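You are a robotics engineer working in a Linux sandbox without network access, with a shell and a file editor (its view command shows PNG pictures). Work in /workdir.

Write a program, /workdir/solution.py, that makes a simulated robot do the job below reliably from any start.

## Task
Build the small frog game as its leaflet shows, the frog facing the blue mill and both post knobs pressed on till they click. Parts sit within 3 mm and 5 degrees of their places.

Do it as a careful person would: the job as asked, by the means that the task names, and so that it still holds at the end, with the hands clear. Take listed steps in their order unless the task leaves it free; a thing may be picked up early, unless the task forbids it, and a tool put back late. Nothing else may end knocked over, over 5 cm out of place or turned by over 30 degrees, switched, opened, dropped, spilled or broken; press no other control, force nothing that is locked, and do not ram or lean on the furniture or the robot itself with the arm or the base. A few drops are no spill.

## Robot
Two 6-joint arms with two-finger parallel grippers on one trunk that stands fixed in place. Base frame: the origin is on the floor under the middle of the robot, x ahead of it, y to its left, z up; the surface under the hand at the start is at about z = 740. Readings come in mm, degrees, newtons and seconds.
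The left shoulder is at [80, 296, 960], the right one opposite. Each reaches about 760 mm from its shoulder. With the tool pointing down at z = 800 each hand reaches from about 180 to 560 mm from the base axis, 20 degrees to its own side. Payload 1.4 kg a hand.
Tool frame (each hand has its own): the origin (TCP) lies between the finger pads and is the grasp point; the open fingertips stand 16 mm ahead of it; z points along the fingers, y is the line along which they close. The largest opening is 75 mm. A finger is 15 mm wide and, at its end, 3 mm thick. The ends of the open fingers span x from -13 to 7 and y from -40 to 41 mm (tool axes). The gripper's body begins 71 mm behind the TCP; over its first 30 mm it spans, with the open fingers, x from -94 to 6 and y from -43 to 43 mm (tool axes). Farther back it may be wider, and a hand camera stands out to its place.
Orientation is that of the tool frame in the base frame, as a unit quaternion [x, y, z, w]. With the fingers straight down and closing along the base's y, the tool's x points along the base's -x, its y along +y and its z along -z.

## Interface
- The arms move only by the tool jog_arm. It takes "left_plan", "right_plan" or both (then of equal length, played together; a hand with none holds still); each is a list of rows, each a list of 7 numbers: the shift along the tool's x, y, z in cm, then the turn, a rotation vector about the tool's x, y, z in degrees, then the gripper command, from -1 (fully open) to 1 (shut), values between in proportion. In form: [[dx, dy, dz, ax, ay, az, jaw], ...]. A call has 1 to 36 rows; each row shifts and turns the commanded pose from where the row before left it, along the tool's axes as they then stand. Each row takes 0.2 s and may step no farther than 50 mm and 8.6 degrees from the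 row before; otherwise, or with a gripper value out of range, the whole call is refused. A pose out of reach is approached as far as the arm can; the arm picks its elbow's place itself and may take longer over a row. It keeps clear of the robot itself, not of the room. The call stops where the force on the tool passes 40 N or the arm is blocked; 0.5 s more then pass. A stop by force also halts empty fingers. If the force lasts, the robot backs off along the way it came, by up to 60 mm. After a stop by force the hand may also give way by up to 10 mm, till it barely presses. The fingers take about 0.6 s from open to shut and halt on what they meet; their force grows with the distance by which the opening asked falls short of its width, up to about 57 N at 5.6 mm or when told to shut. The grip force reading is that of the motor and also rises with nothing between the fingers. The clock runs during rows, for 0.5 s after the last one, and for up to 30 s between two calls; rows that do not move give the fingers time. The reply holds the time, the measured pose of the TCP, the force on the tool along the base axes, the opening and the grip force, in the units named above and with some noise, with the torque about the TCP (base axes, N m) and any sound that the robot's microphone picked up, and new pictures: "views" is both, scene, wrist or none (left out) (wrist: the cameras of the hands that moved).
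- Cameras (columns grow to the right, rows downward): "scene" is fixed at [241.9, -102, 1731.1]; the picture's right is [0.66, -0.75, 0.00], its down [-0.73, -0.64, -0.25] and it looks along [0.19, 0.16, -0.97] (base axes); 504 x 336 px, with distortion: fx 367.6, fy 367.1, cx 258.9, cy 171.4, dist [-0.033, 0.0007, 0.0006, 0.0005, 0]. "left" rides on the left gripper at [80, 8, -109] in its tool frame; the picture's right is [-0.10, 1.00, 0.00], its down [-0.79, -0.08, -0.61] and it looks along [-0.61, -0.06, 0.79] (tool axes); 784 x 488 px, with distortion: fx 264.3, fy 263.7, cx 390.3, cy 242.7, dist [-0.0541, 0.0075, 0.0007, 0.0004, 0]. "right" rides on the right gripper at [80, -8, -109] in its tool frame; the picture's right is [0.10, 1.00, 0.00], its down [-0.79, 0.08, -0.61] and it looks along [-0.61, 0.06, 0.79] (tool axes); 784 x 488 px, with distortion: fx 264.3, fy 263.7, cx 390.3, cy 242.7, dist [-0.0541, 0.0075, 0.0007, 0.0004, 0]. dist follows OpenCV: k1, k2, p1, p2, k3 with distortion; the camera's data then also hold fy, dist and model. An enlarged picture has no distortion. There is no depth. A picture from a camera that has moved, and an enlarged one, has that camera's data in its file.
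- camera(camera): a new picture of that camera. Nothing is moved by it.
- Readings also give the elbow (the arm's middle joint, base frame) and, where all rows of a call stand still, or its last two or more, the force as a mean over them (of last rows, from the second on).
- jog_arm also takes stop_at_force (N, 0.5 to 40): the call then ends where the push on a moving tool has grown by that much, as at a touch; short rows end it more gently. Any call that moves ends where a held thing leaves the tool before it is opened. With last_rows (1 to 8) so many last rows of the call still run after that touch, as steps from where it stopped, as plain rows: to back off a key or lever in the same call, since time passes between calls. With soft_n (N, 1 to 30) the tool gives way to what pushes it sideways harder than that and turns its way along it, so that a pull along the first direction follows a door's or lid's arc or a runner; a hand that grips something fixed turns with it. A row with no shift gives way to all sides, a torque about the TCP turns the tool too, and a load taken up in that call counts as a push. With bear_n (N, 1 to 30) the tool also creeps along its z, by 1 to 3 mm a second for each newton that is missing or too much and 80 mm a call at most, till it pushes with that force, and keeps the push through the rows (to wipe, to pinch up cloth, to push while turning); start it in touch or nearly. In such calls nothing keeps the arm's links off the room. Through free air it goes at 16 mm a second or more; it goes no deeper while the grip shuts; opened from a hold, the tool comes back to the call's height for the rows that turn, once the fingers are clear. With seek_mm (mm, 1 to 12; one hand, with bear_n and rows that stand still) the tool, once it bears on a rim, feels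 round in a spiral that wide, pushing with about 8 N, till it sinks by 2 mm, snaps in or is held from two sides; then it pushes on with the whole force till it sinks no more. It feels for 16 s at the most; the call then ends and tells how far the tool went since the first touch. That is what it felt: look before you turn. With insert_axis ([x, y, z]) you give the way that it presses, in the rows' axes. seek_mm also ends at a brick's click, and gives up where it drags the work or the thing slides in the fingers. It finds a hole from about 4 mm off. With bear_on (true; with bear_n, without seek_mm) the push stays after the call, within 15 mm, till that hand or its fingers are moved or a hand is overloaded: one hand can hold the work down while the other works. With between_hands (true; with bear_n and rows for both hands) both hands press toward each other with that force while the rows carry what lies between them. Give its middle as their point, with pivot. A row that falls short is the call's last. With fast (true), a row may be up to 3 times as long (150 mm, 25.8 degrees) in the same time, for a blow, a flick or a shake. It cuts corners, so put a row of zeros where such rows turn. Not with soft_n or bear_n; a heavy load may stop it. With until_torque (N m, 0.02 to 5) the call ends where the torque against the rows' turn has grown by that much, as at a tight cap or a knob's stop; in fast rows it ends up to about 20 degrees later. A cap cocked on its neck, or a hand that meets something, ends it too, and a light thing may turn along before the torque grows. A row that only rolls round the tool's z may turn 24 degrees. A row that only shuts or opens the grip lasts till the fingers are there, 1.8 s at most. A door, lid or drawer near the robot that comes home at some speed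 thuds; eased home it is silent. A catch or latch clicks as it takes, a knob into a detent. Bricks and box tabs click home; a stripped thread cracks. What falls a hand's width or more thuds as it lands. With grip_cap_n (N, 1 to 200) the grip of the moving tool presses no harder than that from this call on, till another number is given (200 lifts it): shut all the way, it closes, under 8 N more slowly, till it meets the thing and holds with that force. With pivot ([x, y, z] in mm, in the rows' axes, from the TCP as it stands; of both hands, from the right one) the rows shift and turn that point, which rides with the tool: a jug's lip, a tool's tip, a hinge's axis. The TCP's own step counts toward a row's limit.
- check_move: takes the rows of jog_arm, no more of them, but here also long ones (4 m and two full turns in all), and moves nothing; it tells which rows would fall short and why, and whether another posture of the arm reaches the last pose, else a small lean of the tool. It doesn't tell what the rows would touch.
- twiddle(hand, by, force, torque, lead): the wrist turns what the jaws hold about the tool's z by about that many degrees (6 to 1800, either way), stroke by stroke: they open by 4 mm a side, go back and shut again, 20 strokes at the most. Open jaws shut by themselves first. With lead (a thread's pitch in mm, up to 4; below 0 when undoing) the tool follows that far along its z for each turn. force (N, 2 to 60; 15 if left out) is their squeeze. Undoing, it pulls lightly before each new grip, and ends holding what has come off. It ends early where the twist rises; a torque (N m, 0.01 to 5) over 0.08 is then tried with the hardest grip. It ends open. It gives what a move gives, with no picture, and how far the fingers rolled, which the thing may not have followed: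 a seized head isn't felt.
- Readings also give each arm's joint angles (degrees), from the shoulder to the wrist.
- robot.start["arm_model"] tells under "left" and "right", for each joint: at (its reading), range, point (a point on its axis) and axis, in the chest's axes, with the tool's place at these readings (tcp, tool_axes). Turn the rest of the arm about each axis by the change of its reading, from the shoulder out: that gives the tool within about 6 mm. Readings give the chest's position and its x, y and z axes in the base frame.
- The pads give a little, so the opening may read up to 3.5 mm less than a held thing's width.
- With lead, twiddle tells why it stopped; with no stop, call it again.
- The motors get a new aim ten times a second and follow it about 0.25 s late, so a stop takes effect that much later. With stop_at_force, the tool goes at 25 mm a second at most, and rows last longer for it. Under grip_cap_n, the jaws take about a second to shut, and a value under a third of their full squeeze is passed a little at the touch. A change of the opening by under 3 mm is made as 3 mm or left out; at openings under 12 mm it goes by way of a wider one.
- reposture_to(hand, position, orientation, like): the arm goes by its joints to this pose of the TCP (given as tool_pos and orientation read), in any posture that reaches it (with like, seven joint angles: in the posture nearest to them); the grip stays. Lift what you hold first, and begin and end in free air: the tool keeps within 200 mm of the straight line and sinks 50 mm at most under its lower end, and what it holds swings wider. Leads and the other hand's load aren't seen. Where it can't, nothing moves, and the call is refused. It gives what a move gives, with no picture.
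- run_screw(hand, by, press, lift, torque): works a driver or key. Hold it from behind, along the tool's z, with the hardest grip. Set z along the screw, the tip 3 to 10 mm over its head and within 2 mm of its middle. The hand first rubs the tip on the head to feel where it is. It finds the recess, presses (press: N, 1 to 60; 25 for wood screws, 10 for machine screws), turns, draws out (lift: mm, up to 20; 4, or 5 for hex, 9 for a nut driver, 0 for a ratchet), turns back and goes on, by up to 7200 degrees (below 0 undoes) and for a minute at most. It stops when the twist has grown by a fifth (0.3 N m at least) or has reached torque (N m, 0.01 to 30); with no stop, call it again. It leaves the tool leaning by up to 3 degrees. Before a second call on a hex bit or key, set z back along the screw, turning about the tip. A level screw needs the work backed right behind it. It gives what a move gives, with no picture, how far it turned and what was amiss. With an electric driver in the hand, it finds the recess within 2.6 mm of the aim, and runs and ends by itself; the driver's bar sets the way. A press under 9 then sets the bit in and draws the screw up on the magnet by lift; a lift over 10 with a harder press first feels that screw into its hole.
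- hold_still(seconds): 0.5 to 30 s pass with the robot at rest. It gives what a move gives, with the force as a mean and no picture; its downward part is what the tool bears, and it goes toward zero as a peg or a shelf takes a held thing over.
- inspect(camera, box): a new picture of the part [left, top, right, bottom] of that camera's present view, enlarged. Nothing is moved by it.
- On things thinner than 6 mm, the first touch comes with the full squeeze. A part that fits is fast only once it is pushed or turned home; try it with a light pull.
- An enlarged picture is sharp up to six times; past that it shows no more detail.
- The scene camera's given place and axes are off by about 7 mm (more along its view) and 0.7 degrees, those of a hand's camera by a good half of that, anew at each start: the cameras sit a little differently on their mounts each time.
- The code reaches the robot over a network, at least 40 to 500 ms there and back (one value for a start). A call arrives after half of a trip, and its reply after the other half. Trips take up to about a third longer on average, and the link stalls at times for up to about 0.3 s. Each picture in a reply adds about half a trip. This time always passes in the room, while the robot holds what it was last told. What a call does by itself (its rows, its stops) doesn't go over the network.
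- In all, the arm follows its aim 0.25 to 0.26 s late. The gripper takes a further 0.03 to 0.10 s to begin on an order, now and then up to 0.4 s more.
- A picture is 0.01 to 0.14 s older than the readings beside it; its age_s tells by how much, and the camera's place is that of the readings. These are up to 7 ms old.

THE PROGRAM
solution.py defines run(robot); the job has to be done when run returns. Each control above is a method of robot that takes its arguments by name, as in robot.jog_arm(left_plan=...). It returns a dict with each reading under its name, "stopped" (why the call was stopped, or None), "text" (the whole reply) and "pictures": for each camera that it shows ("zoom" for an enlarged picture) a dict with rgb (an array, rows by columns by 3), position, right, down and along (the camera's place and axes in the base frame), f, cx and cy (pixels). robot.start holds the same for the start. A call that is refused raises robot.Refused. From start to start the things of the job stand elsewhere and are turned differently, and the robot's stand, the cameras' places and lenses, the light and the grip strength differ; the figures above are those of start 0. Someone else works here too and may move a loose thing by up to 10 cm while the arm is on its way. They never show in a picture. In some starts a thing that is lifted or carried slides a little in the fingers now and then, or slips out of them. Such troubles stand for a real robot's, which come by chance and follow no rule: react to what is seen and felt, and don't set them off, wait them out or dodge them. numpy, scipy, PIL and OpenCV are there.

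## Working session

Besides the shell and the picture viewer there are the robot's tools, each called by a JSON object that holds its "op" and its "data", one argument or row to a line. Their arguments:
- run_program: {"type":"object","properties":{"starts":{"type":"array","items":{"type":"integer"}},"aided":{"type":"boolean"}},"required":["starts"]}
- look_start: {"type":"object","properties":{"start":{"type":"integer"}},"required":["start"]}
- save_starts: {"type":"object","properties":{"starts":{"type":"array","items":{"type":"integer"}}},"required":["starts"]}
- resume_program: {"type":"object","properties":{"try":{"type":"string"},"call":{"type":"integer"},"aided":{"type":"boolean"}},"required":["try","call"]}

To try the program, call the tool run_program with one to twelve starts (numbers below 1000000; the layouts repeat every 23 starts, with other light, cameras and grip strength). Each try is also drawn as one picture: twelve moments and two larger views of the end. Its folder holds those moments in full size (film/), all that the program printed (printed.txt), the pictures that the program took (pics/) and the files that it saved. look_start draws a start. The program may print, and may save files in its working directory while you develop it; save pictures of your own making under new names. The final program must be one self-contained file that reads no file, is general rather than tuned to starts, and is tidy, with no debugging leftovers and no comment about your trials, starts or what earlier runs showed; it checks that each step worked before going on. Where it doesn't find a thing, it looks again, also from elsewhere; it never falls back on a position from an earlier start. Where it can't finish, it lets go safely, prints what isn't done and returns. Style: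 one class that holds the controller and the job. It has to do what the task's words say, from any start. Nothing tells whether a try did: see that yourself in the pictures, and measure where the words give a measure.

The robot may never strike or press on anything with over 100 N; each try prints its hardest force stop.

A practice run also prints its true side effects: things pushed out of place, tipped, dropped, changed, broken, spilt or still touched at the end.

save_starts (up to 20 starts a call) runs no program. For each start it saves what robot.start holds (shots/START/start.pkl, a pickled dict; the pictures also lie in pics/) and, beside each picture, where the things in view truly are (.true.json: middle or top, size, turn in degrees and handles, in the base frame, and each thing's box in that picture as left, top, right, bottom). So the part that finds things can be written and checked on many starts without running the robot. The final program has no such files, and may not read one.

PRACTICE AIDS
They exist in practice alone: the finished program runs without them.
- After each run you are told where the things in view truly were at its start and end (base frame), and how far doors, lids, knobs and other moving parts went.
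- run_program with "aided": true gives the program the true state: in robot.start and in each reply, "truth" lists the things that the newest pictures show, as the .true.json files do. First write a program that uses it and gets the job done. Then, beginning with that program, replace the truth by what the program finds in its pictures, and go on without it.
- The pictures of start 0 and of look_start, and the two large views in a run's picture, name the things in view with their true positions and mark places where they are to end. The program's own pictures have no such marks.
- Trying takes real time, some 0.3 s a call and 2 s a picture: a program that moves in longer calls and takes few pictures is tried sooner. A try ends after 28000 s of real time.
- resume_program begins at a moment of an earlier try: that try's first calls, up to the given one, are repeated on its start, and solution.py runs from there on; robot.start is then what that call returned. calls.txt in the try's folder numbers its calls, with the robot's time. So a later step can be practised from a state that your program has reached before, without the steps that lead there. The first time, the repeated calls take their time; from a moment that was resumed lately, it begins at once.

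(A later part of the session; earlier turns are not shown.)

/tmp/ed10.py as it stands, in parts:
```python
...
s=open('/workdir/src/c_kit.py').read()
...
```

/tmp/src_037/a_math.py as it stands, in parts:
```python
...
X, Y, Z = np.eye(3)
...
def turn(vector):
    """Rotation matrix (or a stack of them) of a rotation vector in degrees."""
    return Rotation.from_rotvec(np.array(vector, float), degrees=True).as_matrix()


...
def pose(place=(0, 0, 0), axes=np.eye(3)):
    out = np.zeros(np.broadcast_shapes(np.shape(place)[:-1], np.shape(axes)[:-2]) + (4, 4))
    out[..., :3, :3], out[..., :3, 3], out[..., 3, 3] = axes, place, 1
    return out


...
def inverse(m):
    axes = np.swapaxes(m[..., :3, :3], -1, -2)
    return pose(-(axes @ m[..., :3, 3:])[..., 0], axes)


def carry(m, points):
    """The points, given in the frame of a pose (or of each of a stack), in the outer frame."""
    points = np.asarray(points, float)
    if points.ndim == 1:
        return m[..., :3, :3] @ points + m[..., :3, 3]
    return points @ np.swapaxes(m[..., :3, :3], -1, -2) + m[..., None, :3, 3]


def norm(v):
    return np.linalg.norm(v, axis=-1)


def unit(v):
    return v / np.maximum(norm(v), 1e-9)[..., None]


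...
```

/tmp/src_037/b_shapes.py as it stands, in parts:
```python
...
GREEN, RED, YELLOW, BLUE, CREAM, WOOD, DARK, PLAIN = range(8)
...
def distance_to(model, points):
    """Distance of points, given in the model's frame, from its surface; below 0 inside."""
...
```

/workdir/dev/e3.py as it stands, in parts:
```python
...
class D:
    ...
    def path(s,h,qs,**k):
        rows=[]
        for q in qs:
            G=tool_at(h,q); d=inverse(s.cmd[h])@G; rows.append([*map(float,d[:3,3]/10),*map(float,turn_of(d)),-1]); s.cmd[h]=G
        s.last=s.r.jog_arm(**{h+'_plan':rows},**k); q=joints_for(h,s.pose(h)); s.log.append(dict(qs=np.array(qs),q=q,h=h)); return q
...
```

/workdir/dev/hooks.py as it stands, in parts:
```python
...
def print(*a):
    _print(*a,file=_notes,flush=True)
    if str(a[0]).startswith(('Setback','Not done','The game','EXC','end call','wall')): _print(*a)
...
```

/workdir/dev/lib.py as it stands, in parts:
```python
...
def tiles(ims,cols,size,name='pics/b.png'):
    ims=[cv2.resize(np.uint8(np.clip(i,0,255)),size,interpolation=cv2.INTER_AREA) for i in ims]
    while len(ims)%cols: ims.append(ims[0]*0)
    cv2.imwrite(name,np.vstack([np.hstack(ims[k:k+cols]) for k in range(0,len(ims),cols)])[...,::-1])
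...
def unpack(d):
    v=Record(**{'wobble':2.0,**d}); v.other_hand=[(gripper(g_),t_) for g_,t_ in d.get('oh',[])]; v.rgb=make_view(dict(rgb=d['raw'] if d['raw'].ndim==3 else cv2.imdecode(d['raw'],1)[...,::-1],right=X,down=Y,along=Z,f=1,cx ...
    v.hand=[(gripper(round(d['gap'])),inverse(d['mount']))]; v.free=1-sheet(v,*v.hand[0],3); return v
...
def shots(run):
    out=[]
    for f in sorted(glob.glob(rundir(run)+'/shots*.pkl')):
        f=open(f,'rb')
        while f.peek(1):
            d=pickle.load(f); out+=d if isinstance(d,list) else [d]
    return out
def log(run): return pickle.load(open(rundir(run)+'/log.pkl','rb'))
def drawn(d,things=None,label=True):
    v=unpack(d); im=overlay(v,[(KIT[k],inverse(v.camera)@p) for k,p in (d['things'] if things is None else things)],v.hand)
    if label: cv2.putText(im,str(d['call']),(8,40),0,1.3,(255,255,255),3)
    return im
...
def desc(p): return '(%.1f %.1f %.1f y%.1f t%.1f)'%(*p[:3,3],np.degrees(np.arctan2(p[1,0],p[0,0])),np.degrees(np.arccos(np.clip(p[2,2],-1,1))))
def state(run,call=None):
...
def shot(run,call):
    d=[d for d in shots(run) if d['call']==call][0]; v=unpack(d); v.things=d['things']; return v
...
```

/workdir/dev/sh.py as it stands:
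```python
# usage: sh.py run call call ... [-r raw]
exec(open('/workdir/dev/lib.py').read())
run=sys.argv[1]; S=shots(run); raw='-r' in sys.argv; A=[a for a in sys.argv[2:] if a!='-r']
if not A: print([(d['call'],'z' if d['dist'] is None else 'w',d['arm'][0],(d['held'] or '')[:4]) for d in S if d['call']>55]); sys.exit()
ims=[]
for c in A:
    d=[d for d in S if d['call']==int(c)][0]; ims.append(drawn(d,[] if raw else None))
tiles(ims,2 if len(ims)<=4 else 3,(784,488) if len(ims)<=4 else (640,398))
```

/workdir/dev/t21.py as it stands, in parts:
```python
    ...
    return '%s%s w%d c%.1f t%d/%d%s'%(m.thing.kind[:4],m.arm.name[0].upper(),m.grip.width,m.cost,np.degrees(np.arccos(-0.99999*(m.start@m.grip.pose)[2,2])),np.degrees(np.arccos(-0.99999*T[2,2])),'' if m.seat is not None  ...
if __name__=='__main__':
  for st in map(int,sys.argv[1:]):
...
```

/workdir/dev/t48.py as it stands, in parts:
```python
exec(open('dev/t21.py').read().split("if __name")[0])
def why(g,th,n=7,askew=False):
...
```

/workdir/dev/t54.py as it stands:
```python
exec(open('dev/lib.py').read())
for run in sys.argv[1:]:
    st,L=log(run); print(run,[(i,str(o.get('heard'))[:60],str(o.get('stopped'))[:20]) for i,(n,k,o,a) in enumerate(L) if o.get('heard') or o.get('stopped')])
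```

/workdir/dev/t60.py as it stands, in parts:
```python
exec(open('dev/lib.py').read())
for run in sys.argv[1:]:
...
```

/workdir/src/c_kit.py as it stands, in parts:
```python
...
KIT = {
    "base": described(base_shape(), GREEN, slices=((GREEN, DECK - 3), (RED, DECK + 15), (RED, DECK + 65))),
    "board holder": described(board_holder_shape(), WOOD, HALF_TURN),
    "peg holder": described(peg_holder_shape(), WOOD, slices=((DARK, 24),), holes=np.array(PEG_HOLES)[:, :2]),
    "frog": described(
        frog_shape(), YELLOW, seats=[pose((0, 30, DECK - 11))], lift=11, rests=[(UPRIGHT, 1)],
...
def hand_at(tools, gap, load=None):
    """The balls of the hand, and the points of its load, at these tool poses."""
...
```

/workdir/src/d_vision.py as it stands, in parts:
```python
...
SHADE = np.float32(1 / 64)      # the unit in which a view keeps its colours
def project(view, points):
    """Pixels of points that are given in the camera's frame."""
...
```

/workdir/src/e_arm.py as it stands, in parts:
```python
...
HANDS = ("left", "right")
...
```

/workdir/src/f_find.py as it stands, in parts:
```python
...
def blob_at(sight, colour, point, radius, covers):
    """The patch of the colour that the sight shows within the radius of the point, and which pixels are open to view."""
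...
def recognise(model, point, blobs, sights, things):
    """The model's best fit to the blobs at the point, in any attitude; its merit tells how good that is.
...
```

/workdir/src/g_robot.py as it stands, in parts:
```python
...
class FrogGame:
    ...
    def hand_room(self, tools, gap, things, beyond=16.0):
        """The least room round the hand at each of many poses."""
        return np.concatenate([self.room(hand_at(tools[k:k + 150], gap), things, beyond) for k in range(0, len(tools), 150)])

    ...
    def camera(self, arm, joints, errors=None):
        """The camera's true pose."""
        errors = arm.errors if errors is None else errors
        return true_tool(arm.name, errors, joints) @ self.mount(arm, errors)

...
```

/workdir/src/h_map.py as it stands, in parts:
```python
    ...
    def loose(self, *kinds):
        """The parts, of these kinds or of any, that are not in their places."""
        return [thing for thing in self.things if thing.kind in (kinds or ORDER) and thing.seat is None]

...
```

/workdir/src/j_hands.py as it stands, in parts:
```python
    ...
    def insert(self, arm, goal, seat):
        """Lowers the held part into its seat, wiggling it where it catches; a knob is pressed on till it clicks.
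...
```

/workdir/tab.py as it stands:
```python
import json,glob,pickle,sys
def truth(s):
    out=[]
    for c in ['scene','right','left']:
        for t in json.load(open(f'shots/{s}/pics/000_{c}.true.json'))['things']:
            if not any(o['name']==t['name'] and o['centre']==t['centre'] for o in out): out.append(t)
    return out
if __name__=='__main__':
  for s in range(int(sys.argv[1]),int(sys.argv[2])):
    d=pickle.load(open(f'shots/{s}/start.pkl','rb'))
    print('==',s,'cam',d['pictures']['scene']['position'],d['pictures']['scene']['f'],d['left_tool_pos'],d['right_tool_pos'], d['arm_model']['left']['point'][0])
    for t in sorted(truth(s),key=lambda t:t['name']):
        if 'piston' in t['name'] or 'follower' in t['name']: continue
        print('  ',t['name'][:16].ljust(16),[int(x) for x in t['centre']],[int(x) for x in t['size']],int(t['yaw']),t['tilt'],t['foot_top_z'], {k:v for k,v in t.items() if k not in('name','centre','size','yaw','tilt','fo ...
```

View /workdir/pics/b.png

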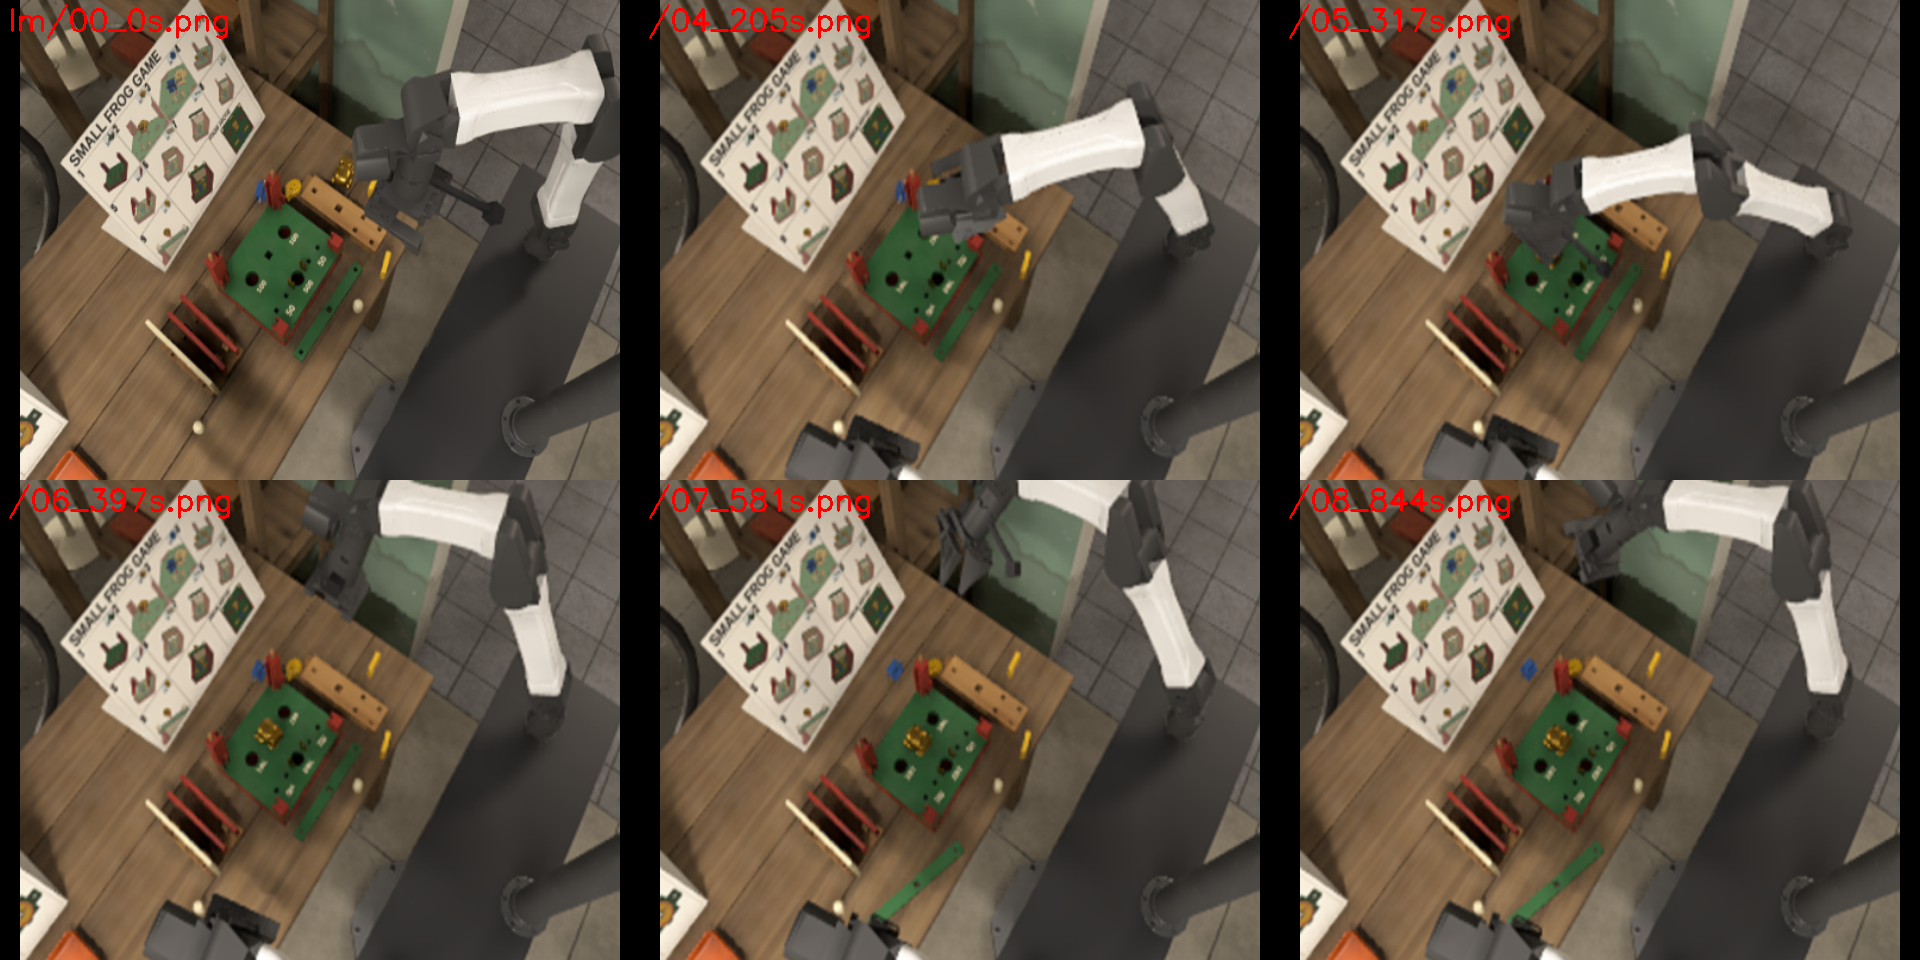

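```bash
cd /workdir && export OMP_NUM_THREADS=1 && python3 - <<'E'
import cv2,glob,numpy as np
fs=sorted(glob.glob('runs/039_start57/film/*.png'))
ims=[cv2.imread(f) for f in fs]
sel=[9,10,11]
t=[ims[k] for k in sel]
for k,i in zip(sel,t): cv2.putText(i,fs[k][-12:],(8,30),0,1,(0,0,255),2)
cv2.imwrite('pics/b.png',np.hstack(t))
E
python3 dev/t54.py 039_start57 | cut -c1-1200; awk '/== call 308/,0' runs/039_start57/notes.txt | cut -c1-200 | head -50
```

```text
039_start57 [(356, 'None', 'stopped in row 1 (ri')]
== call 308 t=935 cpu=402 PICK mill right w37 d12 sq0 c10.7 tilt 43 from (663 -88 740 y-91 t0) to (332 -260 740 y-31 t0)
confirm mill 0.64 0.65 428 [-0.4 -0.4 -2.8  0.1 -0.2  0.1]
confirm mill 0.68 0.7 876 [ 0.1 -0.2  0.7  0.1 -0.   0.1]
confirm mill 0.68 0.73 1326 [-0.6  0.2  0.2 -0.1  0.1  0. ]
gripped mill 37.4 1.1 0.7
Setback: the mill was not between the fingers as it should be
   (call 321)
  -- search, call 322
spot mill 0.75 [673. -86. 750.]
== call 336 t=1036 cpu=443 PICK mill right w37 d9 sq0 c11.5 tilt 44 from (673 -86 740 y-96 t0) to (520 -260 740 y163 t0)
confirm mill 0.83 0.82 472 [-1.4  1.1 -1.5 -0.2 -0.   0.2]
confirm mill 0.79 0.8 960 [ 0.4 -0.5 -0.1  0.1 -0.  -0.1]
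confirm mill 0.78 0.77 1445 [-0.5  0.3 -0.2  0.  -0.  -0. ]
gripped mill 37.4 23.2 0.4
  better 0.09 0.15
  slid? 0.15 0.15 [-0.9 -3.5 10.2 28.  15.9  9.4]
  in hand 0.15 545 [-3.2 -1.   4.6 27.3 13.6  9.3]
  -- put, call 353
  better 0.02 0.09
  slid? 0.09 0.09 [ 1.9  0.3 10.6  0.   7.8  0. ]
  in hand 0.09 580 [-0.5  0.3  4.4  0.1  7.8  0. ]
Setback: the mill has slipped out of the fingers
   (call 357)
  -- search, call 359
spot knob 0.09 [ 626. -380.  748.]
spot knob 0.04 [ 408. -101.  751.]
spot sun 0.14 [469. 553. 771.]
spot mill 0.04 [ 765. -161.  755.]
spot knob 0.04 [481. 508. 756.]
spot knob 0.02 [468. 485. 751.]
Setback: not found: mill, bridge, knob
   (call 445)
Not done: mill, bridge, bridge, side board, side board, back board, rail, knob, knob, sun
end call 446 t=1410 cpu=578
wall 2104 mem 703
```

View /workdir/pics/b.png

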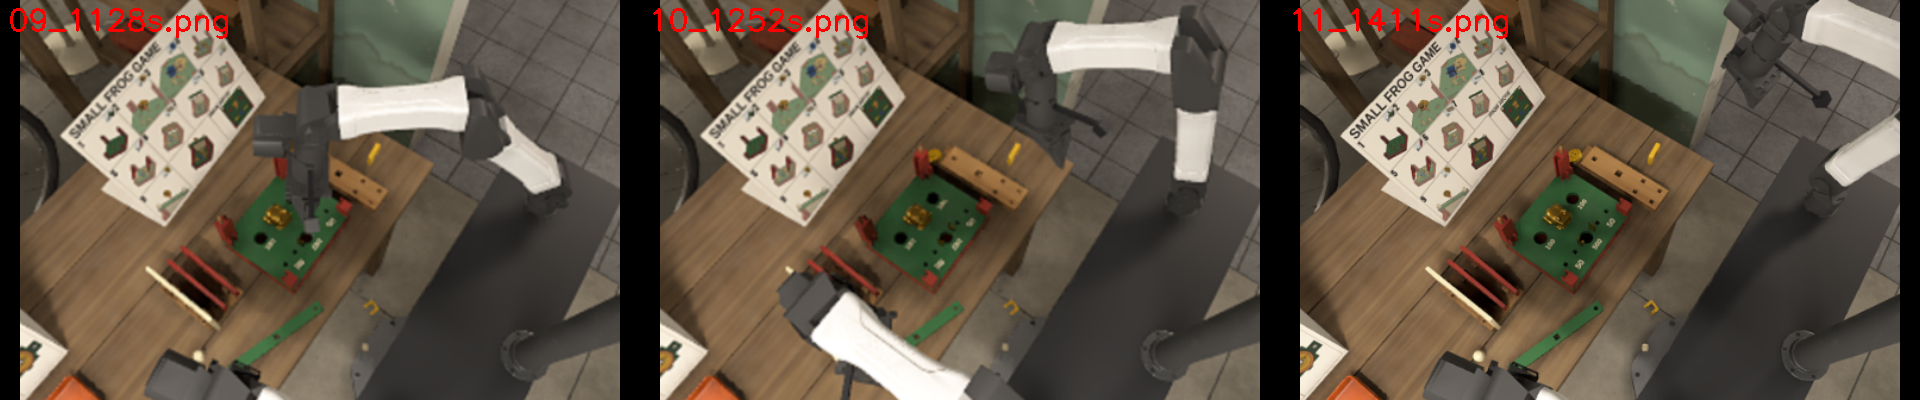

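```bash
cd /workdir && export OMP_NUM_THREADS=1 && cat > dev/t61.py <<'E'
exec(open('dev/lib.py').read())
run='039_start57'; S=shots(run); ims=[]
p=np.array([308,-80,750.])
for d in S:
    if 255<d['call']<385 and d['dist'] is not None:
        v=unpack(d); q=carry(inverse(v.camera),p); u=project(v,q)
        if q[2]>50 and (u>10).all() and (u<v.size-10).all():
            im=np.clip(v.rgb*SHADE,0,255).astype(np.uint8); s=1.3
            c=cv2.warpAffine(im,np.array([[s,0,130-s*u[0]],[0,s,100-s*u[1]]]),(260,200)); cv2.putText(c,str(d['call']),(4,22),0,0.8,(255,255,255),2); ims.append(c)
print(len(ims)); tiles(ims,7,(260,200))
st,L=log(run)
for i in range(346,360): print(i+1,L[i][0],L[i][2].get('clock'),L[i][2].get('right_tool_pos'),L[i][2].get('right_finger_gap'),L[i][2].get('heard'),L[i][2].get('stopped'))
E
python3 dev/t61.py
```

```text
15
347 inspect None None None None None
348 jog_arm 1080.7 [677.2, -73.0, 776.1] 52.4 None None
349 jog_arm 1082.4 [678.5, -72.4, 782.8] 52.4 None None
350 jog_arm 1084.2 [676.9, -72.1, 779.9] 52.4 None None
351 jog_arm 1085.7 [675.7, -72.4, 777.8] 23.2 None None
352 jog_arm 1087.5 [671.2, -72.9, 796.0] 23.2 None None
353 inspect None None None None None
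354 jog_arm 1094.7 [415.4, -2.0, 913.7] 22.9 None None
355 camera None None None None None
356 inspect None None None None None
357 jog_arm 1098.7 [415.0, -2.6, 909.1] 0.0 None stopped in row 1 (right hand): the held thing left the tool; the commanded pose is now the measured one
358 reposture_to 1099.8 [414.9, -2.5, 909.5] 0.0 None None
359 jog_arm 1101.5 [414.0, -3.0, 931.0] 0.0 None None
360 jog_arm 1107.3 [276.3, -347.2, 981.9] 0.0 None None
```

View /workdir/pics/b.png

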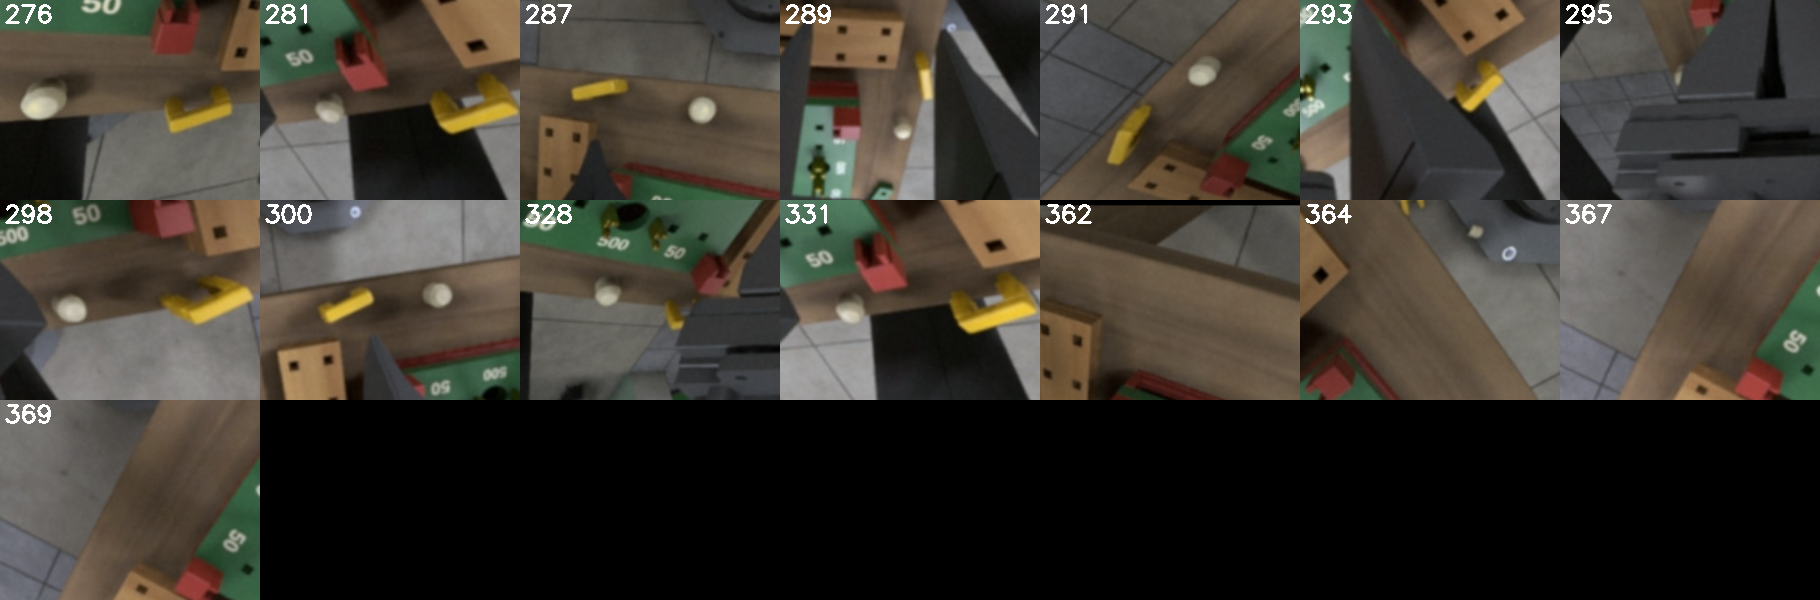

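```bash
cd /workdir && export OMP_NUM_THREADS=1 && cat > dev/t62.py <<'E'
exec(open('dev/lib.py').read())
run='039_start57'; st,L=log(run); g=state(run,336)
T=[t for t in g.things if t.kind in('knob','bridge') and t.pose[0,3]<330]
for i in range(329,362):
    n,k,o,aim=L[i]
    for h in HANDS:
        if h+'_plan' in k:
            prev=[L[j][2] for j in range(i) if h+'_tool_pos' in L[j][2]][-1]
            at=pose(prev[h+'_tool_pos'],Rotation.from_quat(prev[h+'_orientation']).as_matrix()); P=[]
            for r in k[h+'_plan']:
                at=at@pose(np.array(r[:3])*10,turn(np.array(r[3:6]))); P.append(at)
            P=np.array(P); print(i+1,h,len(P),o['clock'],o[h+'_tool_pos'],[round(float(g.hand_room(P,o[h+'_finger_gap'],[t],200).min())) for t in T],round(hand_at(P,40)[...,2].min()),o.get('heard'),o[h+'_ft_force'])
E
python3 dev/t62.py; python3 dev/sh.py 039_start57 353 355 356 340 -r
```

```text
330 right 27 1013.6 [590.0, -57.7, 985.6] [187, 187] 929 None [5.4, 3.0, 1.2]
332 right 3 1019.5 [591.0, -56.9, 994.5] [200, 200] 966 None [2.5, 0.6, -1.0]
334 right 23 1027.7 [275.8, -345.5, 981.9] [153, 153] 965 None [-0.1, 0.6, -0.7]
335 left 25 1035.8 [522.0, -43.5, 1018.8] [171, 171] 970 None [-3.6, 3.7, -2.5]
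337 left 25 1060.5 [276.7, 348.4, 983.2] [156, 156] 970 None [2.9, -0.8, 1.3]
338 right 2 1061.7 [275.7, -346.3, 982.1] [154, 154] 966 None [0.6, 0.1, 0.1]
339 right 15 1067.2 [653.4, -92.0, 872.2] [107, 107] 848 None [-9.5, -3.0, -0.6]
342 right 7 1072.7 [662.9, -85.5, 800.3] [35, 35] 776 None [2.2, 1.4, 1.2]
344 right 4 1074.9 [670.5, -82.4, 791.2] [37, 37] 778 None [-7.1, -2.0, 0.8]
345 right 4 1076.6 [670.5, -80.1, 795.9] [32, 32] 773 None [-4.7, -2.4, 0.6]
346 right 4 1078.2 [669.5, -80.3, 793.5] [34, 34] 775 None [-5.2, -1.6, 1.5]
348 right 5 1080.7 [677.2, -73.0, 776.1] [21, 21] 762 None [-7.7, -2.5, 0.9]
349 right 4 1082.4 [678.5, -72.4, 782.8] [19, 19] 760 None [-8.0, -2.9, 1.3]
350 right 4 1084.2 [676.9, -72.1, 779.9] [21, 21] 763 None [-10.2, -4.0, 2.1]
351 right 2 1085.7 [675.7, -72.4, 777.8] [23, 23] 762 None [-2.0, 0.0, 1.0]
352 right 5 1087.5 [671.2, -72.9, 796.0] [41, 41] 779 None [-3.8, -2.1, -3.0]
354 right 15 1094.7 [415.4, -2.0, 913.7] [37, 37] 776 None [-1.0, -0.5, 1.5]
357 right 5 1098.7 [415.0, -2.6, 909.1] [65, 65] 820 None [-0.4, 0.3, 1.0]
359 right 4 1101.5 [414.0, -3.0, 931.0] [160, 148] 907 None [2.4, 0.4, -1.1]
360 right 19 1107.3 [276.3, -347.2, 981.9] [154, 151] 907 None [1.7, -0.5, 1.0]
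361 left 13 1111.8 [318.4, -33.8, 959.0] [166, 166] 934 None [-1.1, 1.9, -0.6]
```

View /workdir/pics/b.png

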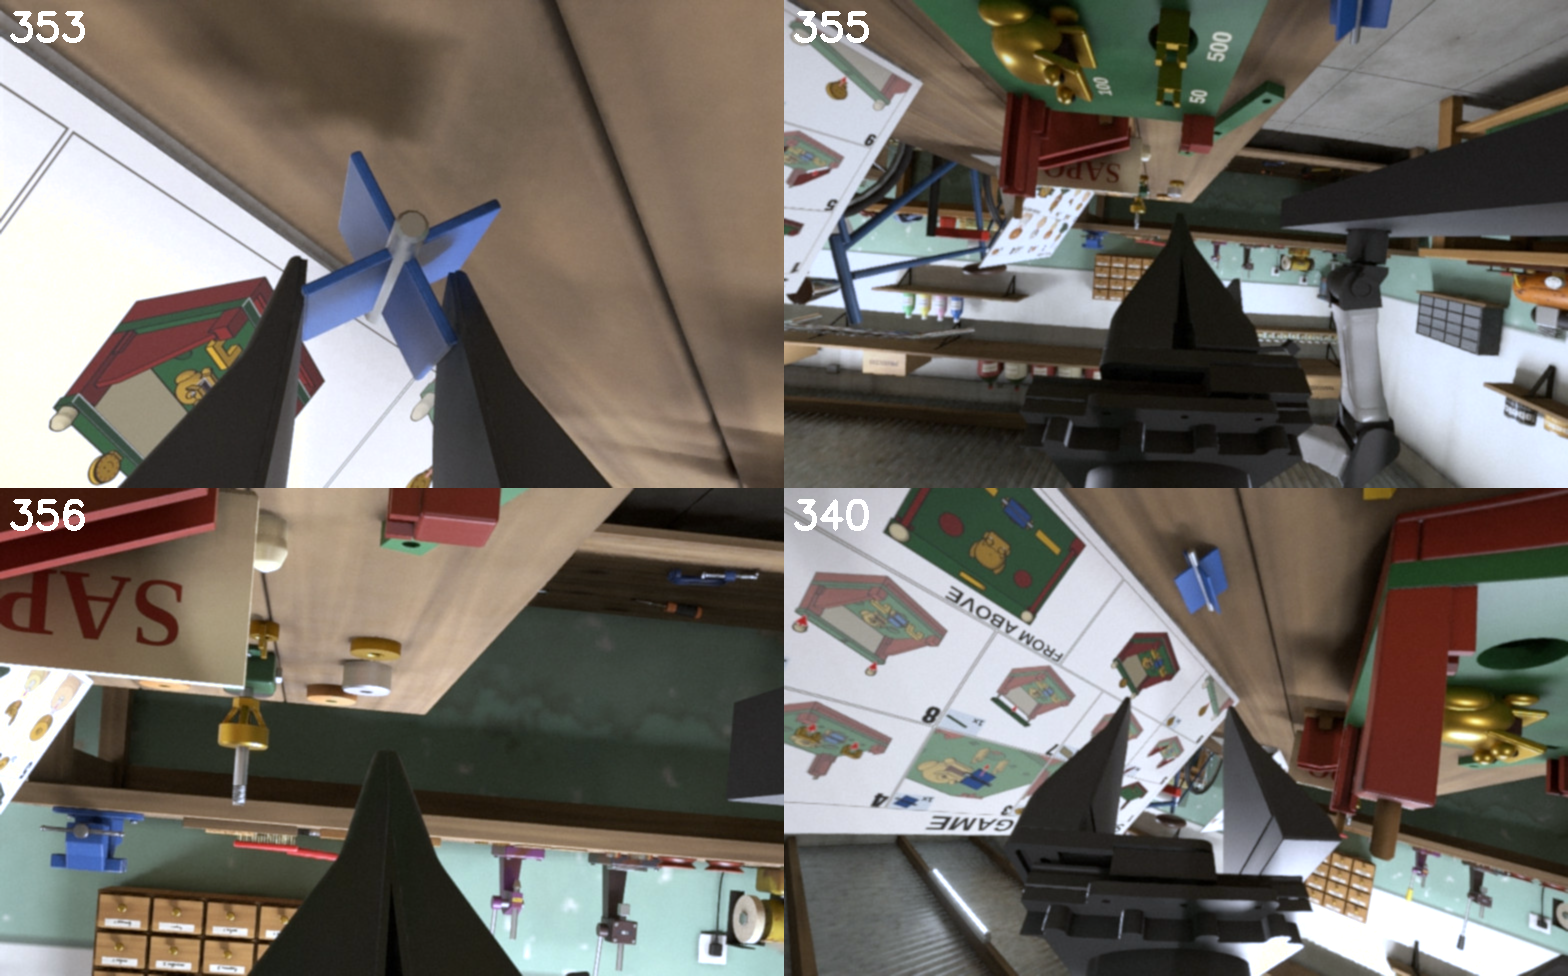

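```bash
cd /workdir && cat > dev/t63.py <<'E'
import sys,glob,re,collections
D=collections.defaultdict(list)
for run in sys.argv[1:]:
  for d in sorted(glob.glob('runs/%s*'%run)):
    cur=None
    for l in open(d+'/notes.txt'):
        m=re.match(r'== call (\d+).* PICK (.*) (left|right) w(\d+) d(\d+) sq(\d)',l)
        if m: cur=[m[2],m[4],m[6]]; gap=None
        m=re.match(r'gripped .* ([\d.]+) ([-\d.]+) ([\d.]+)',l)
        if m: gap=m[2]
        m=re.match(r'  in hand ([\d.]+)',l)
        if m and cur: D[tuple(cur)].append('%s/%s'%(gap,m[1][1:])); cur=None
        if l.startswith('Setback') and cur and gap: D[tuple(cur)].append('%s/X(%s)'%(gap,d[5:].replace('_start','.'))); cur=None
for k,v in sorted(D.items()): print(*k,':',len(v),*(v if len(v)<25 else sorted(v,key=lambda s:s.split('/')[1])[:8]+[s for s in v if 'X' in s]))
E
python3 dev/t63.py 036 037 038 039
```

```text
back board 8 1 : 22 7.2/.81 7.2/.79 7.0/.87 7.4/.96 7.4/.86 7.0/.77 7.3/.8 7.0/.88 7.4/.83 7.4/.86 7.2/.88 7.3/.85 7.1/.92 7.2/.65 7.0/.9 7.2/.95 7.3/.94 7.2/.74 7.2/.75 7.3/.81 7.3/.85 7.2/.72
bridge 12 1 : 65 11.2/.42 11.0/.45 11.2/.46 10.4/.47 11.0/.47 11.5/.47 11.0/.48 11.2/.54 0.0/X(037.18)
bridge 18 0 : 3 11.3/.74 11.3/.79 11.0/.6
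bridge 24 0 : 1 11.2/.73
bridge 40 1 : 1 38.9/.53
bridge 46 1 : 25 45.2/.45 45.2/.48 45.1/.52 45.2/.55 44.9/.6 45.1/.6 44.9/.62 45.2/.63 0.0/X(037.2)
bridge 64 0 : 1 56.1/.16
frog 38 1 : 30 37.7/.28 37.5/.32 37.4/.36 37.6/.37 37.5/.37 37.4/.38 37.5/.38 37.4/.39
frog 56 1 : 4 53.5/.42 53.3/X(039.54) 53.6/.39 53.6/.43
knob 22 1 : 29 20.9/.19 20.9/.22 20.8/.35 20.9/.41 21.1/.42 20.9/.43 20.7/.44 20.9/.44 0.0/X(038.21)
knob 23 1 : 14 21.1/.44 21.3/.49 20.6/.36 20.6/.41 20.7/.28 20.7/.38 20.7/.39 20.7/.2 21.1/.29 20.7/.27 20.8/.25 19.7/.23 20.8/.55 20.8/.39
knob 28 0 : 1 21.2/.21
knob 29 0 : 1 20.7/.41
mill 25 1 : 18 24.3/.64 24.1/.75 24.1/.73 24.1/.67 24.1/.67 24.0/.66 24.1/.57 24.5/.57 24.1/.64 24.1/.7 24.3/.68 0.0/X(038.2) 24.1/.66 0.0/X(038.6) 24.4/.63 24.1/.69 24.1/.76 24.1/.74
mill 31 0 : 2 23.8/.31 23.2/.17
mill 37 0 : 6 1.1/X(039.57) 1.1/X(039.57) 1.1/X(039.57) 1.1/X(039.57) 1.1/X(039.57) 23.2/.15
mill 54 1 : 8 52.9/.55 52.7/.65 52.7/.71 52.7/.74 52.7/.73 52.8/.71 52.8/.7 52.9/.73
rail 24 1 : 27 23.2/.69 22.8/.8 23.5/.82 23.5/.86 23.1/.86 23.3/.87 23.5/.87 23.4/.87 23.1/X(039.63)
side board 8 1 : 56 7.0/.39 7.1/.57 7.2/.58 7.1/.59 7.0/.59 7.1/.6 7.0/.6 7.1/.61
sun 10 1 : 15 9.1/.63 9.2/.71 9.2/.64 9.2/.7 9.0/.72 9.2/.71 9.2/.66 9.0/.73 9.2/.62 9.0/.35 9.0/.77 9.2/.74 9.2/.65 9.0/.67 8.9/.78
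sun 16 0 : 3 9.2/.46 9.2/.58 9.2/.59
sun 40 1 : 8 38.4/.67 38.1/.62 38.1/.7 38.4/.77 38.8/.68 0.0/X(039.54) 38.2/.88 38.6/.41
```

```bash
cd /workdir && export OMP_NUM_THREADS=1 && cut -c1-400 runs/039_start58/notes.txt | head -30; cat dev/t21.py | head -50; cat > dev/t64.py <<'E'
exec(open('dev/t48.py').read().split("if __name")[0].replace('"if __name")[0])','"if __na"+"me")[0])') if False else open('dev/t48.py').read().rsplit("if __name",1)[0])
g=state('039_start58'); f=g.loose('frog')
if not f: g=state('039_start58',int(sorted(glob.glob('runs/039_start58/state*'))[0][-7:-4])); f=g.loose('frog')
why(g,f[0],8); why(g,f[0],8,True)
print(f[0].pose)
E
python3 dev/t64.py
```

```text
survey 20 18 31 [0, 0, 0, 0, 0, 0, 0, 0, 0, 0, 0, 0, 0, 0, 0, 0, 0, 0] 154.7
spot bridge 0.95 [ 652. -300.  758.]
spot bridge 0.92 [ 478. -335.  757.]
spot sun 0.87 [ 600. -247.  766.]
spot mill 0.86 [ 410. -361.  750.]
spot knob 0.8 [306. 195. 752.]
spot knob 0.67 [411. 238. 754.]
spot frog 0.23 [263.   5. 763.]
stock base(473 -78 818 y-89 t0) side board(535 77 784 y6 t0) side board(531 115 784 y6 t0) back board(527 153 795 y-174 t0) board holder(531 115 754 y6 t0) rail(319 -56 746 y82 t0) peg holder(418 -255 752 y-89 t0) bridge(652 -300 760 y-143 t0) bridge(478 -335 760 y126 t0) sun(600 -247 766 y35 t0) mill(410 -361 753 y-84 t0) knob(306 195 753 y-2 t0) knob(411 238 753 y2 t0) frog(263 5 764 y14 t105) m
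Setback: no hand can get at the frog
   (call 69)
Setback: the frog cannot be got at as it seems to lie
   (call 69)
  -- search, call 69
spot frog 0.53 [262.   4. 761.]
Setback: no hand can get at the frog
   (call 85)
Setback: no hand can get at the frog
   (call 85)
Setback: the frog cannot be got at as it seems to lie
   (call 85)
  -- search, call 85
spot frog 0.23 [262.   3. 761.]
Setback: no hand can get at the frog
   (call 99)
Setback: no hand can get at the frog
   (call 99)
Setback: the frog cannot be got at as it seems to lie
   (call 99)
Not done: frog, mill, bridge, bridge, side board, side board, back board, rail, knob, knob, sun
exec(open('dev/lib.py').read())
from tab import truth
NAMES={'small frog game base':'base','brass frog':'frog','blue mill':'mill','yellow bridge':'bridge','sloping side board':'side board','lettered back board':'back board','top rail':'rail','yellow sun':'sun','post knob':'knob','board holder':'board holder','peg holder':'peg holder'}
class R:
    def __init__(s,st): s.start=pickle.load(open(f'shots/{st}/start.pkl','rb'))
def world(st):
    g=FrogGame(R(st))
    for t in truth(st):
        k=NAMES.get(t['name'])
        if not k: continue
        m=KIT[k]; ax=turn(t['yaw']*Z)
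        if (t['tilt'] or 0)>80: ax=ax@(turn(90*Y) if k=='bridge' and t['centre'][2]>755 else turn((-90 if st%23==16 else 90)*X))
        at=pose(t['centre'],ax)@pose(-m.middle); th=g.add(k,settled(m,at) if t['centre'][2]<785 else at)
        if k=='base': g.base=th; th.pose=levelled(at)
    G=table_grid(4.); feet=np.vstack([carry(t.pose,t.model.corners) for t in g.things]); g.bare=((G[...,:2]>feet[:,:2].min(0))&(G[...,:2]<feet[:,:2].max(0))).all(-1)&(G[...,0]<g.base.pose[0,3]+150)
    return g
def show(g,m):
    T=(m.goal if m.seat is None else g.base.pose@m.goal)@m.grip.pose
    return '%s%s w%d c%.1f t%d/%d%s'%(m.thing.kind[:4],m.arm.name[0].upper(),m.grip.width,m.cost,np.degrees(np.arccos(-0.99999*(m.start@m.grip.pose)[2,2])),np.degrees(np.arccos(-0.99999*T[2,2])),'' if m.seat is not None else ' >(%d,%d,%d)'%(*m.goal[:2,3],np.degrees(np.arccos(np.clip(m.goal[2,2],-1,1)))))
if __name__=='__main__':
  for st in map(int,sys.argv[1:]):
    g=world(st); out=[]; t0=time.time()
    def fetch(things,aside=False,coming=()):
        ms=[m for m in (g.plan(t,aside,coming) for t in things) if m]
        if not ms: raise Trouble('no plan '+things[0].kind)
        m=min(ms,key=lambda m:m.cost); out.append('aside '*aside+show(g,m)); m.thing.pose,m.thing.seat=(m.goal if m.seat is None else g.base.pose@m.goal),m.seat
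    def pull(n): g.stroke_for(pose(-n*X)@g.base.pose); out.append('PULL %d'%n); g.move_base(pose(-n*X)@g.base.pose); g.pulled+=n
    g.fetch,g.pull_base=fetch,pull
    for _ in range(40):
        if not g.to_do(): break
        try: g.step()
        except Trouble as e:
            if g.setbacks<2: g.setbacks+=1; out.append("Fail "+str(e)); continue
            g.setbacks=0
            out.append('FAIL '+str(e)); kind=g.to_do()[0]; th=g.loose(kind)[0]; th.seat=g.free_seats(kind)[0]; th.pose=g.base.pose@th.model.seats[th.seat]
    print(st,'%.0fs'%(time.time()-t0),len(out),' | '.join(o for o in out if '>' in o or o[0] in 'PF' or float(o.split(' c')[1].split()[0])>3.5),flush=True)Traceback (most recent call last):
  File "/workdir/dev/t64.py", line 4, in <module>
    why(g,f[0],8); why(g,f[0],8,True)
          ~^^^
IndexError: list index out of range
```

```bash
cd /workdir && export OMP_NUM_THREADS=1 && cat > dev/t64.py <<'E'
exec(open('dev/t48.py').read().rsplit("if __name",1)[0])
run='039_start58'; S=shots(run); g=state(run)
at=[p for d in S for k,p in d['things'] if k=='frog']
Zs=[d for d in S if d['dist'] is None]; ims=[]
for d in Zs:
    v=unpack(d); u=project(v,carry(inverse(v.camera),np.array([263,5,762.])))
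    if norm(u-v.size/2)<60: ims.append(drawn(d))
print(len(at),len(ims)); tiles(ims[:6],3,(640,398))
print([t for t in truth(12) if 'frog' in t['name'] and 'base' not in t['name']])
E
python3 dev/t64.py; sed -n '/^def recognise/,/^def bare_table/p' src/f_find.py; sed -n '/^def settled/,/^$/p;/^def in_place/,/^$/p' src/*.py
```

```text
0 1
[{'name': 'brass frog', 'centre': [263.0, 1.0, 763.0], 'size': [51.0, 56.0, 48.0], 'yaw': 5.0, 'tilt': 111, 'foot_top_z': [730.0, 795.0], 'box': [197, 240, 219, 258]}]
def recognise(model, point, blobs, sights, things):
    """The model's best fit to the blobs at the point, in any attitude; its merit tells how good that is.

    It should neither sink into the table nor float over it and the things.
    """
    def judged(start):
        result = fit(model, start, sights, 6, count=300)
        skin = carry(result.pose, model.skin)
        height = skin[:, 2].min() - TABLE
        afloat = min([height] + [distance_to(thing.model, carry(inverse(thing.pose), skin)).min() for thing in things])
        cover = np.mean([overlap(model, result.pose, blob) for blob in blobs])
        result.merit = result.share * (0.3 + cover) / (1 + max(-height - 6, afloat - 6, 0) / 8)
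        return result

    level = np.array([turn(yaw * Z) @ turn(rest) for yaw in range(0, 360, 6) for rest, _ in model.rests])
    resting = poses_within(model, blobs, point, level, 3) + [pose(point - model.middle)]
    starts = poses_within(model, blobs, point, TURNS, 5) + resting + [settled(model, at, 30) for at in resting]
    best = max(map(judged, starts), key=lambda result: result.merit)
    return max([best] + [judged(best.pose @ twin) for twin in model.twins], key=lambda result: result.merit)


def shifted_to_match(view, model, at, reach):
    """The pose swung about the camera, by up to reach pixels, so that its outline best parts its colours from the rest."""
    line = visible_outline(view, model, inverse(view.camera) @ at, view.hand, 300)
    keep = (line.kind == 1) & (line.colour != PLAIN)
    if keep.sum() < 5:
        return at
    pixels, colours = project(view, line.points[keep]), line.colour[keep]
    normals = unit(project(view, line.points[keep] + 0.05 * line.across[keep]) - pixels)
    shifts = np.array(list(itertools.product(np.linspace(-reach, reach, 31), repeat=2)))
    inner, outer = (np.clip(pixels + shifts[:, None] + k * max(1, reach / 30) * normals, 0, view.size - 1).astype(int) for k in (-1.5, 2.5))
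    like = likeness(view.rgb * SHADE)
    gains = (like[inner[..., 1], inner[..., 0], colours] - like[outer[..., 1], outer[..., 0], colours]).sum(1)
    before, after = rays_of(view, pixels.mean(0) + [(0, 0), shifts[gains.argmax()]])
    return view.camera @ spin(np.degrees(np.cross(before, after))) @ inverse(view.camera) @ at


def levelled(at):
    """The nearest pose that stands upright on the table."""
    return pose((*at[:2, 3], TABLE), turn(heading(at) * Z))


def settled(model, at, reach=5):
    """The pose, set on the table if the model is within reach of it."""
    height = carry(at, model.corners)[:, 2].min() - TABLE
    return raised(at, -height) if height < reach else at


def in_place(kind, at, place):
    """Whether a part seen at that pose is so near the place that it has to be in its seat. The mill may be turned about its axle."""
    model = KIT[kind]
    lean = np.degrees(norm(at[:3, 0] - place[:3, 0] if kind == "mill" else at[:3, 2] - place[:3, 2]))
    turned = at[:3, 0] @ place[:3, 0] < 0.9
    return norm((carry(at, model.middle) - carry(place, model.middle)) / (6, 6, 4.2)) < 1 and lean < 6 and not turned


def gap_between(thing, other):
    return distance_to(other.model, carry(inverse(other.pose) @ thing.pose, thing.model.skin)).min()


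def bare_table(views, things):
def settled(model, at, reach=5):
    """The pose, set on the table if the model is within reach of it."""
    height = carry(at, model.corners)[:, 2].min() - TABLE
    return raised(at, -height) if height < reach else at

def in_place(kind, at, place):
    """Whether a part seen at that pose is so near the place that it has to be in its seat. The mill may be turned about its axle."""
    model = KIT[kind]
    lean = np.degrees(norm(at[:3, 0] - place[:3, 0] if kind == "mill" else at[:3, 2] - place[:3, 2]))
    turned = at[:3, 0] @ place[:3, 0] < 0.9
    return norm((carry(at, model.middle) - carry(place, model.middle)) / (6, 6, 4.2)) < 1 and lean < 6 and not turned
```

View /workdir/pics/b.png

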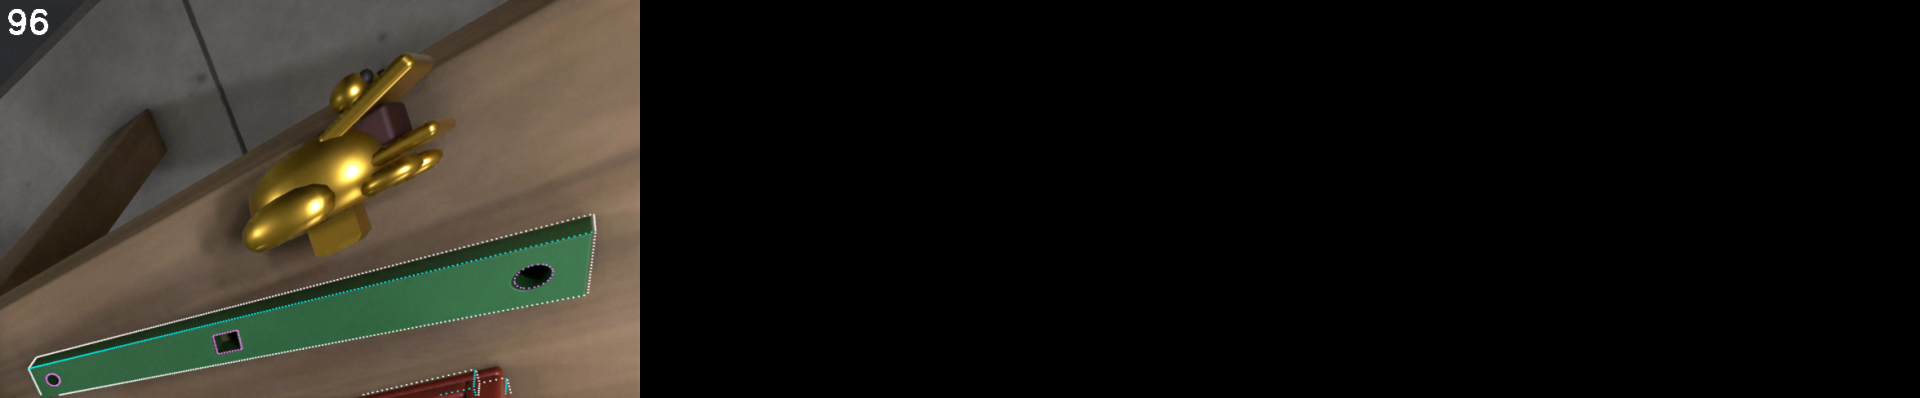

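```bash
cd /workdir && export OMP_NUM_THREADS=1 && cat > dev/t65.py <<'E'
exec(open('dev/lib.py').read())
def stable(m,n=1500):
    G=np.stack(np.meshgrid(*[np.arange(a,b,1.) for a,b in zip(m.corners.min(0),m.corners.max(0))]),-1).reshape(-1,3)
    com=G[distance_to(m,G)<=0.01].mean(0); P=np.vstack([p.points for p in m.pieces])-com; H=ConvexHull(P); V=P[H.vertices]
    rng=np.random.default_rng(0); D=unit(rng.normal(size=(n,3)))
    for it in range(900):
        c=V[(D@V.T).argmax(1)]; gr=c-(c*D).sum(1)[:,None]*D; D=unit(D-gr*0.0012*(1 if it<700 else .1))
    out=[]
    for d in D:
        for o in out:
            if o[0]@d>np.cos(np.radians(7)): o[1]+=1; break
        else: out.append([d,1])
    return com,sorted(out,key=lambda o:-o[1]),V
com,out,V=stable(KIT['frog']); print(com)
for d,c in out[:12]:
    ax=np.cross(d,-Z); ang=np.degrees(np.arccos(-d[2])); print(d,c,'tilt %.0f'%ang,(unit(ax)*ang).round(),'h %.1f'%(V@d).max())
run='039_start58'; g=state(run); v=shot(run,96); pt=np.array([263,5,762.]); s=(v,v.camera,[(m,v.camera@a) for m,a in v.hand])
r=recognise(KIT['frog'],pt,[blob_at(s,YELLOW,pt,44,[])],[s],g.things); print(r.merit,r.share,-r.pose[2,:3],desc(r.pose))
E
python3 dev/t65.py; python3 - <<'E'
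import sys; sys.path.insert(0,'/workdir')
from tab import truth
print([(s,t['tilt']) for s in range(23) for t in truth(s) if t['name']=='brass frog'])
E
```

```text
[ 0.   -2.87 25.62]
[-0.    0.39  0.92] 377 tilt 157 [-157.   -1.    0.] h 19.5
[-0.98 -0.14  0.14] 152 tilt 98 [ 14. -97.   0.] h 22.6
[ 0.98 -0.14  0.14] 145 tilt 98 [14. 97. -0.] h 22.6
[-0.59 -0.1  -0.8 ] 134 tilt 37 [  6. -36.   0.] h 23.8
[-0.   -0.52 -0.85] 131 tilt 31 [31. -0.  0.] h 23.0
[-0.    0.69 -0.72] 94 tilt 44 [-44.  -0.   0.] h 24.0
[ 0.59 -0.1  -0.8 ] 93 tilt 37 [ 6. 36. -0.] h 23.8
[-0. -1.  0.] 79 tilt 90 [90. -0.  0.] h 30.0
[-0.88  0.12  0.46] 53 tilt 117 [ -16. -116.    0.] h 22.1
[-0.73  0.29  0.61] 51 tilt 128 [ -47. -119.    0.] h 21.6
[0.88 0.13 0.46] 50 tilt 117 [-17. 116.   0.] h 22.2
[0.73 0.3  0.62] 46 tilt 128 [-49. 119.   0.] h 21.6
0.1547121369153425 0.21225760348437056 [0.62 0.73 0.27] (287.2 0.6 765.0 y83.5 t105.8)
[(0, 37), (1, 0), (2, 36), (3, 37), (4, 0), (5, 0), (6, 0), (7, 0), (8, 0), (9, 0), (10, 0), (11, 0), (12, 111), (13, 0), (14, 0), (15, 0), (16, 0), (17, 0), (18, 0), (19, 0), (20, 0), (21, 36), (22, 0)]
```

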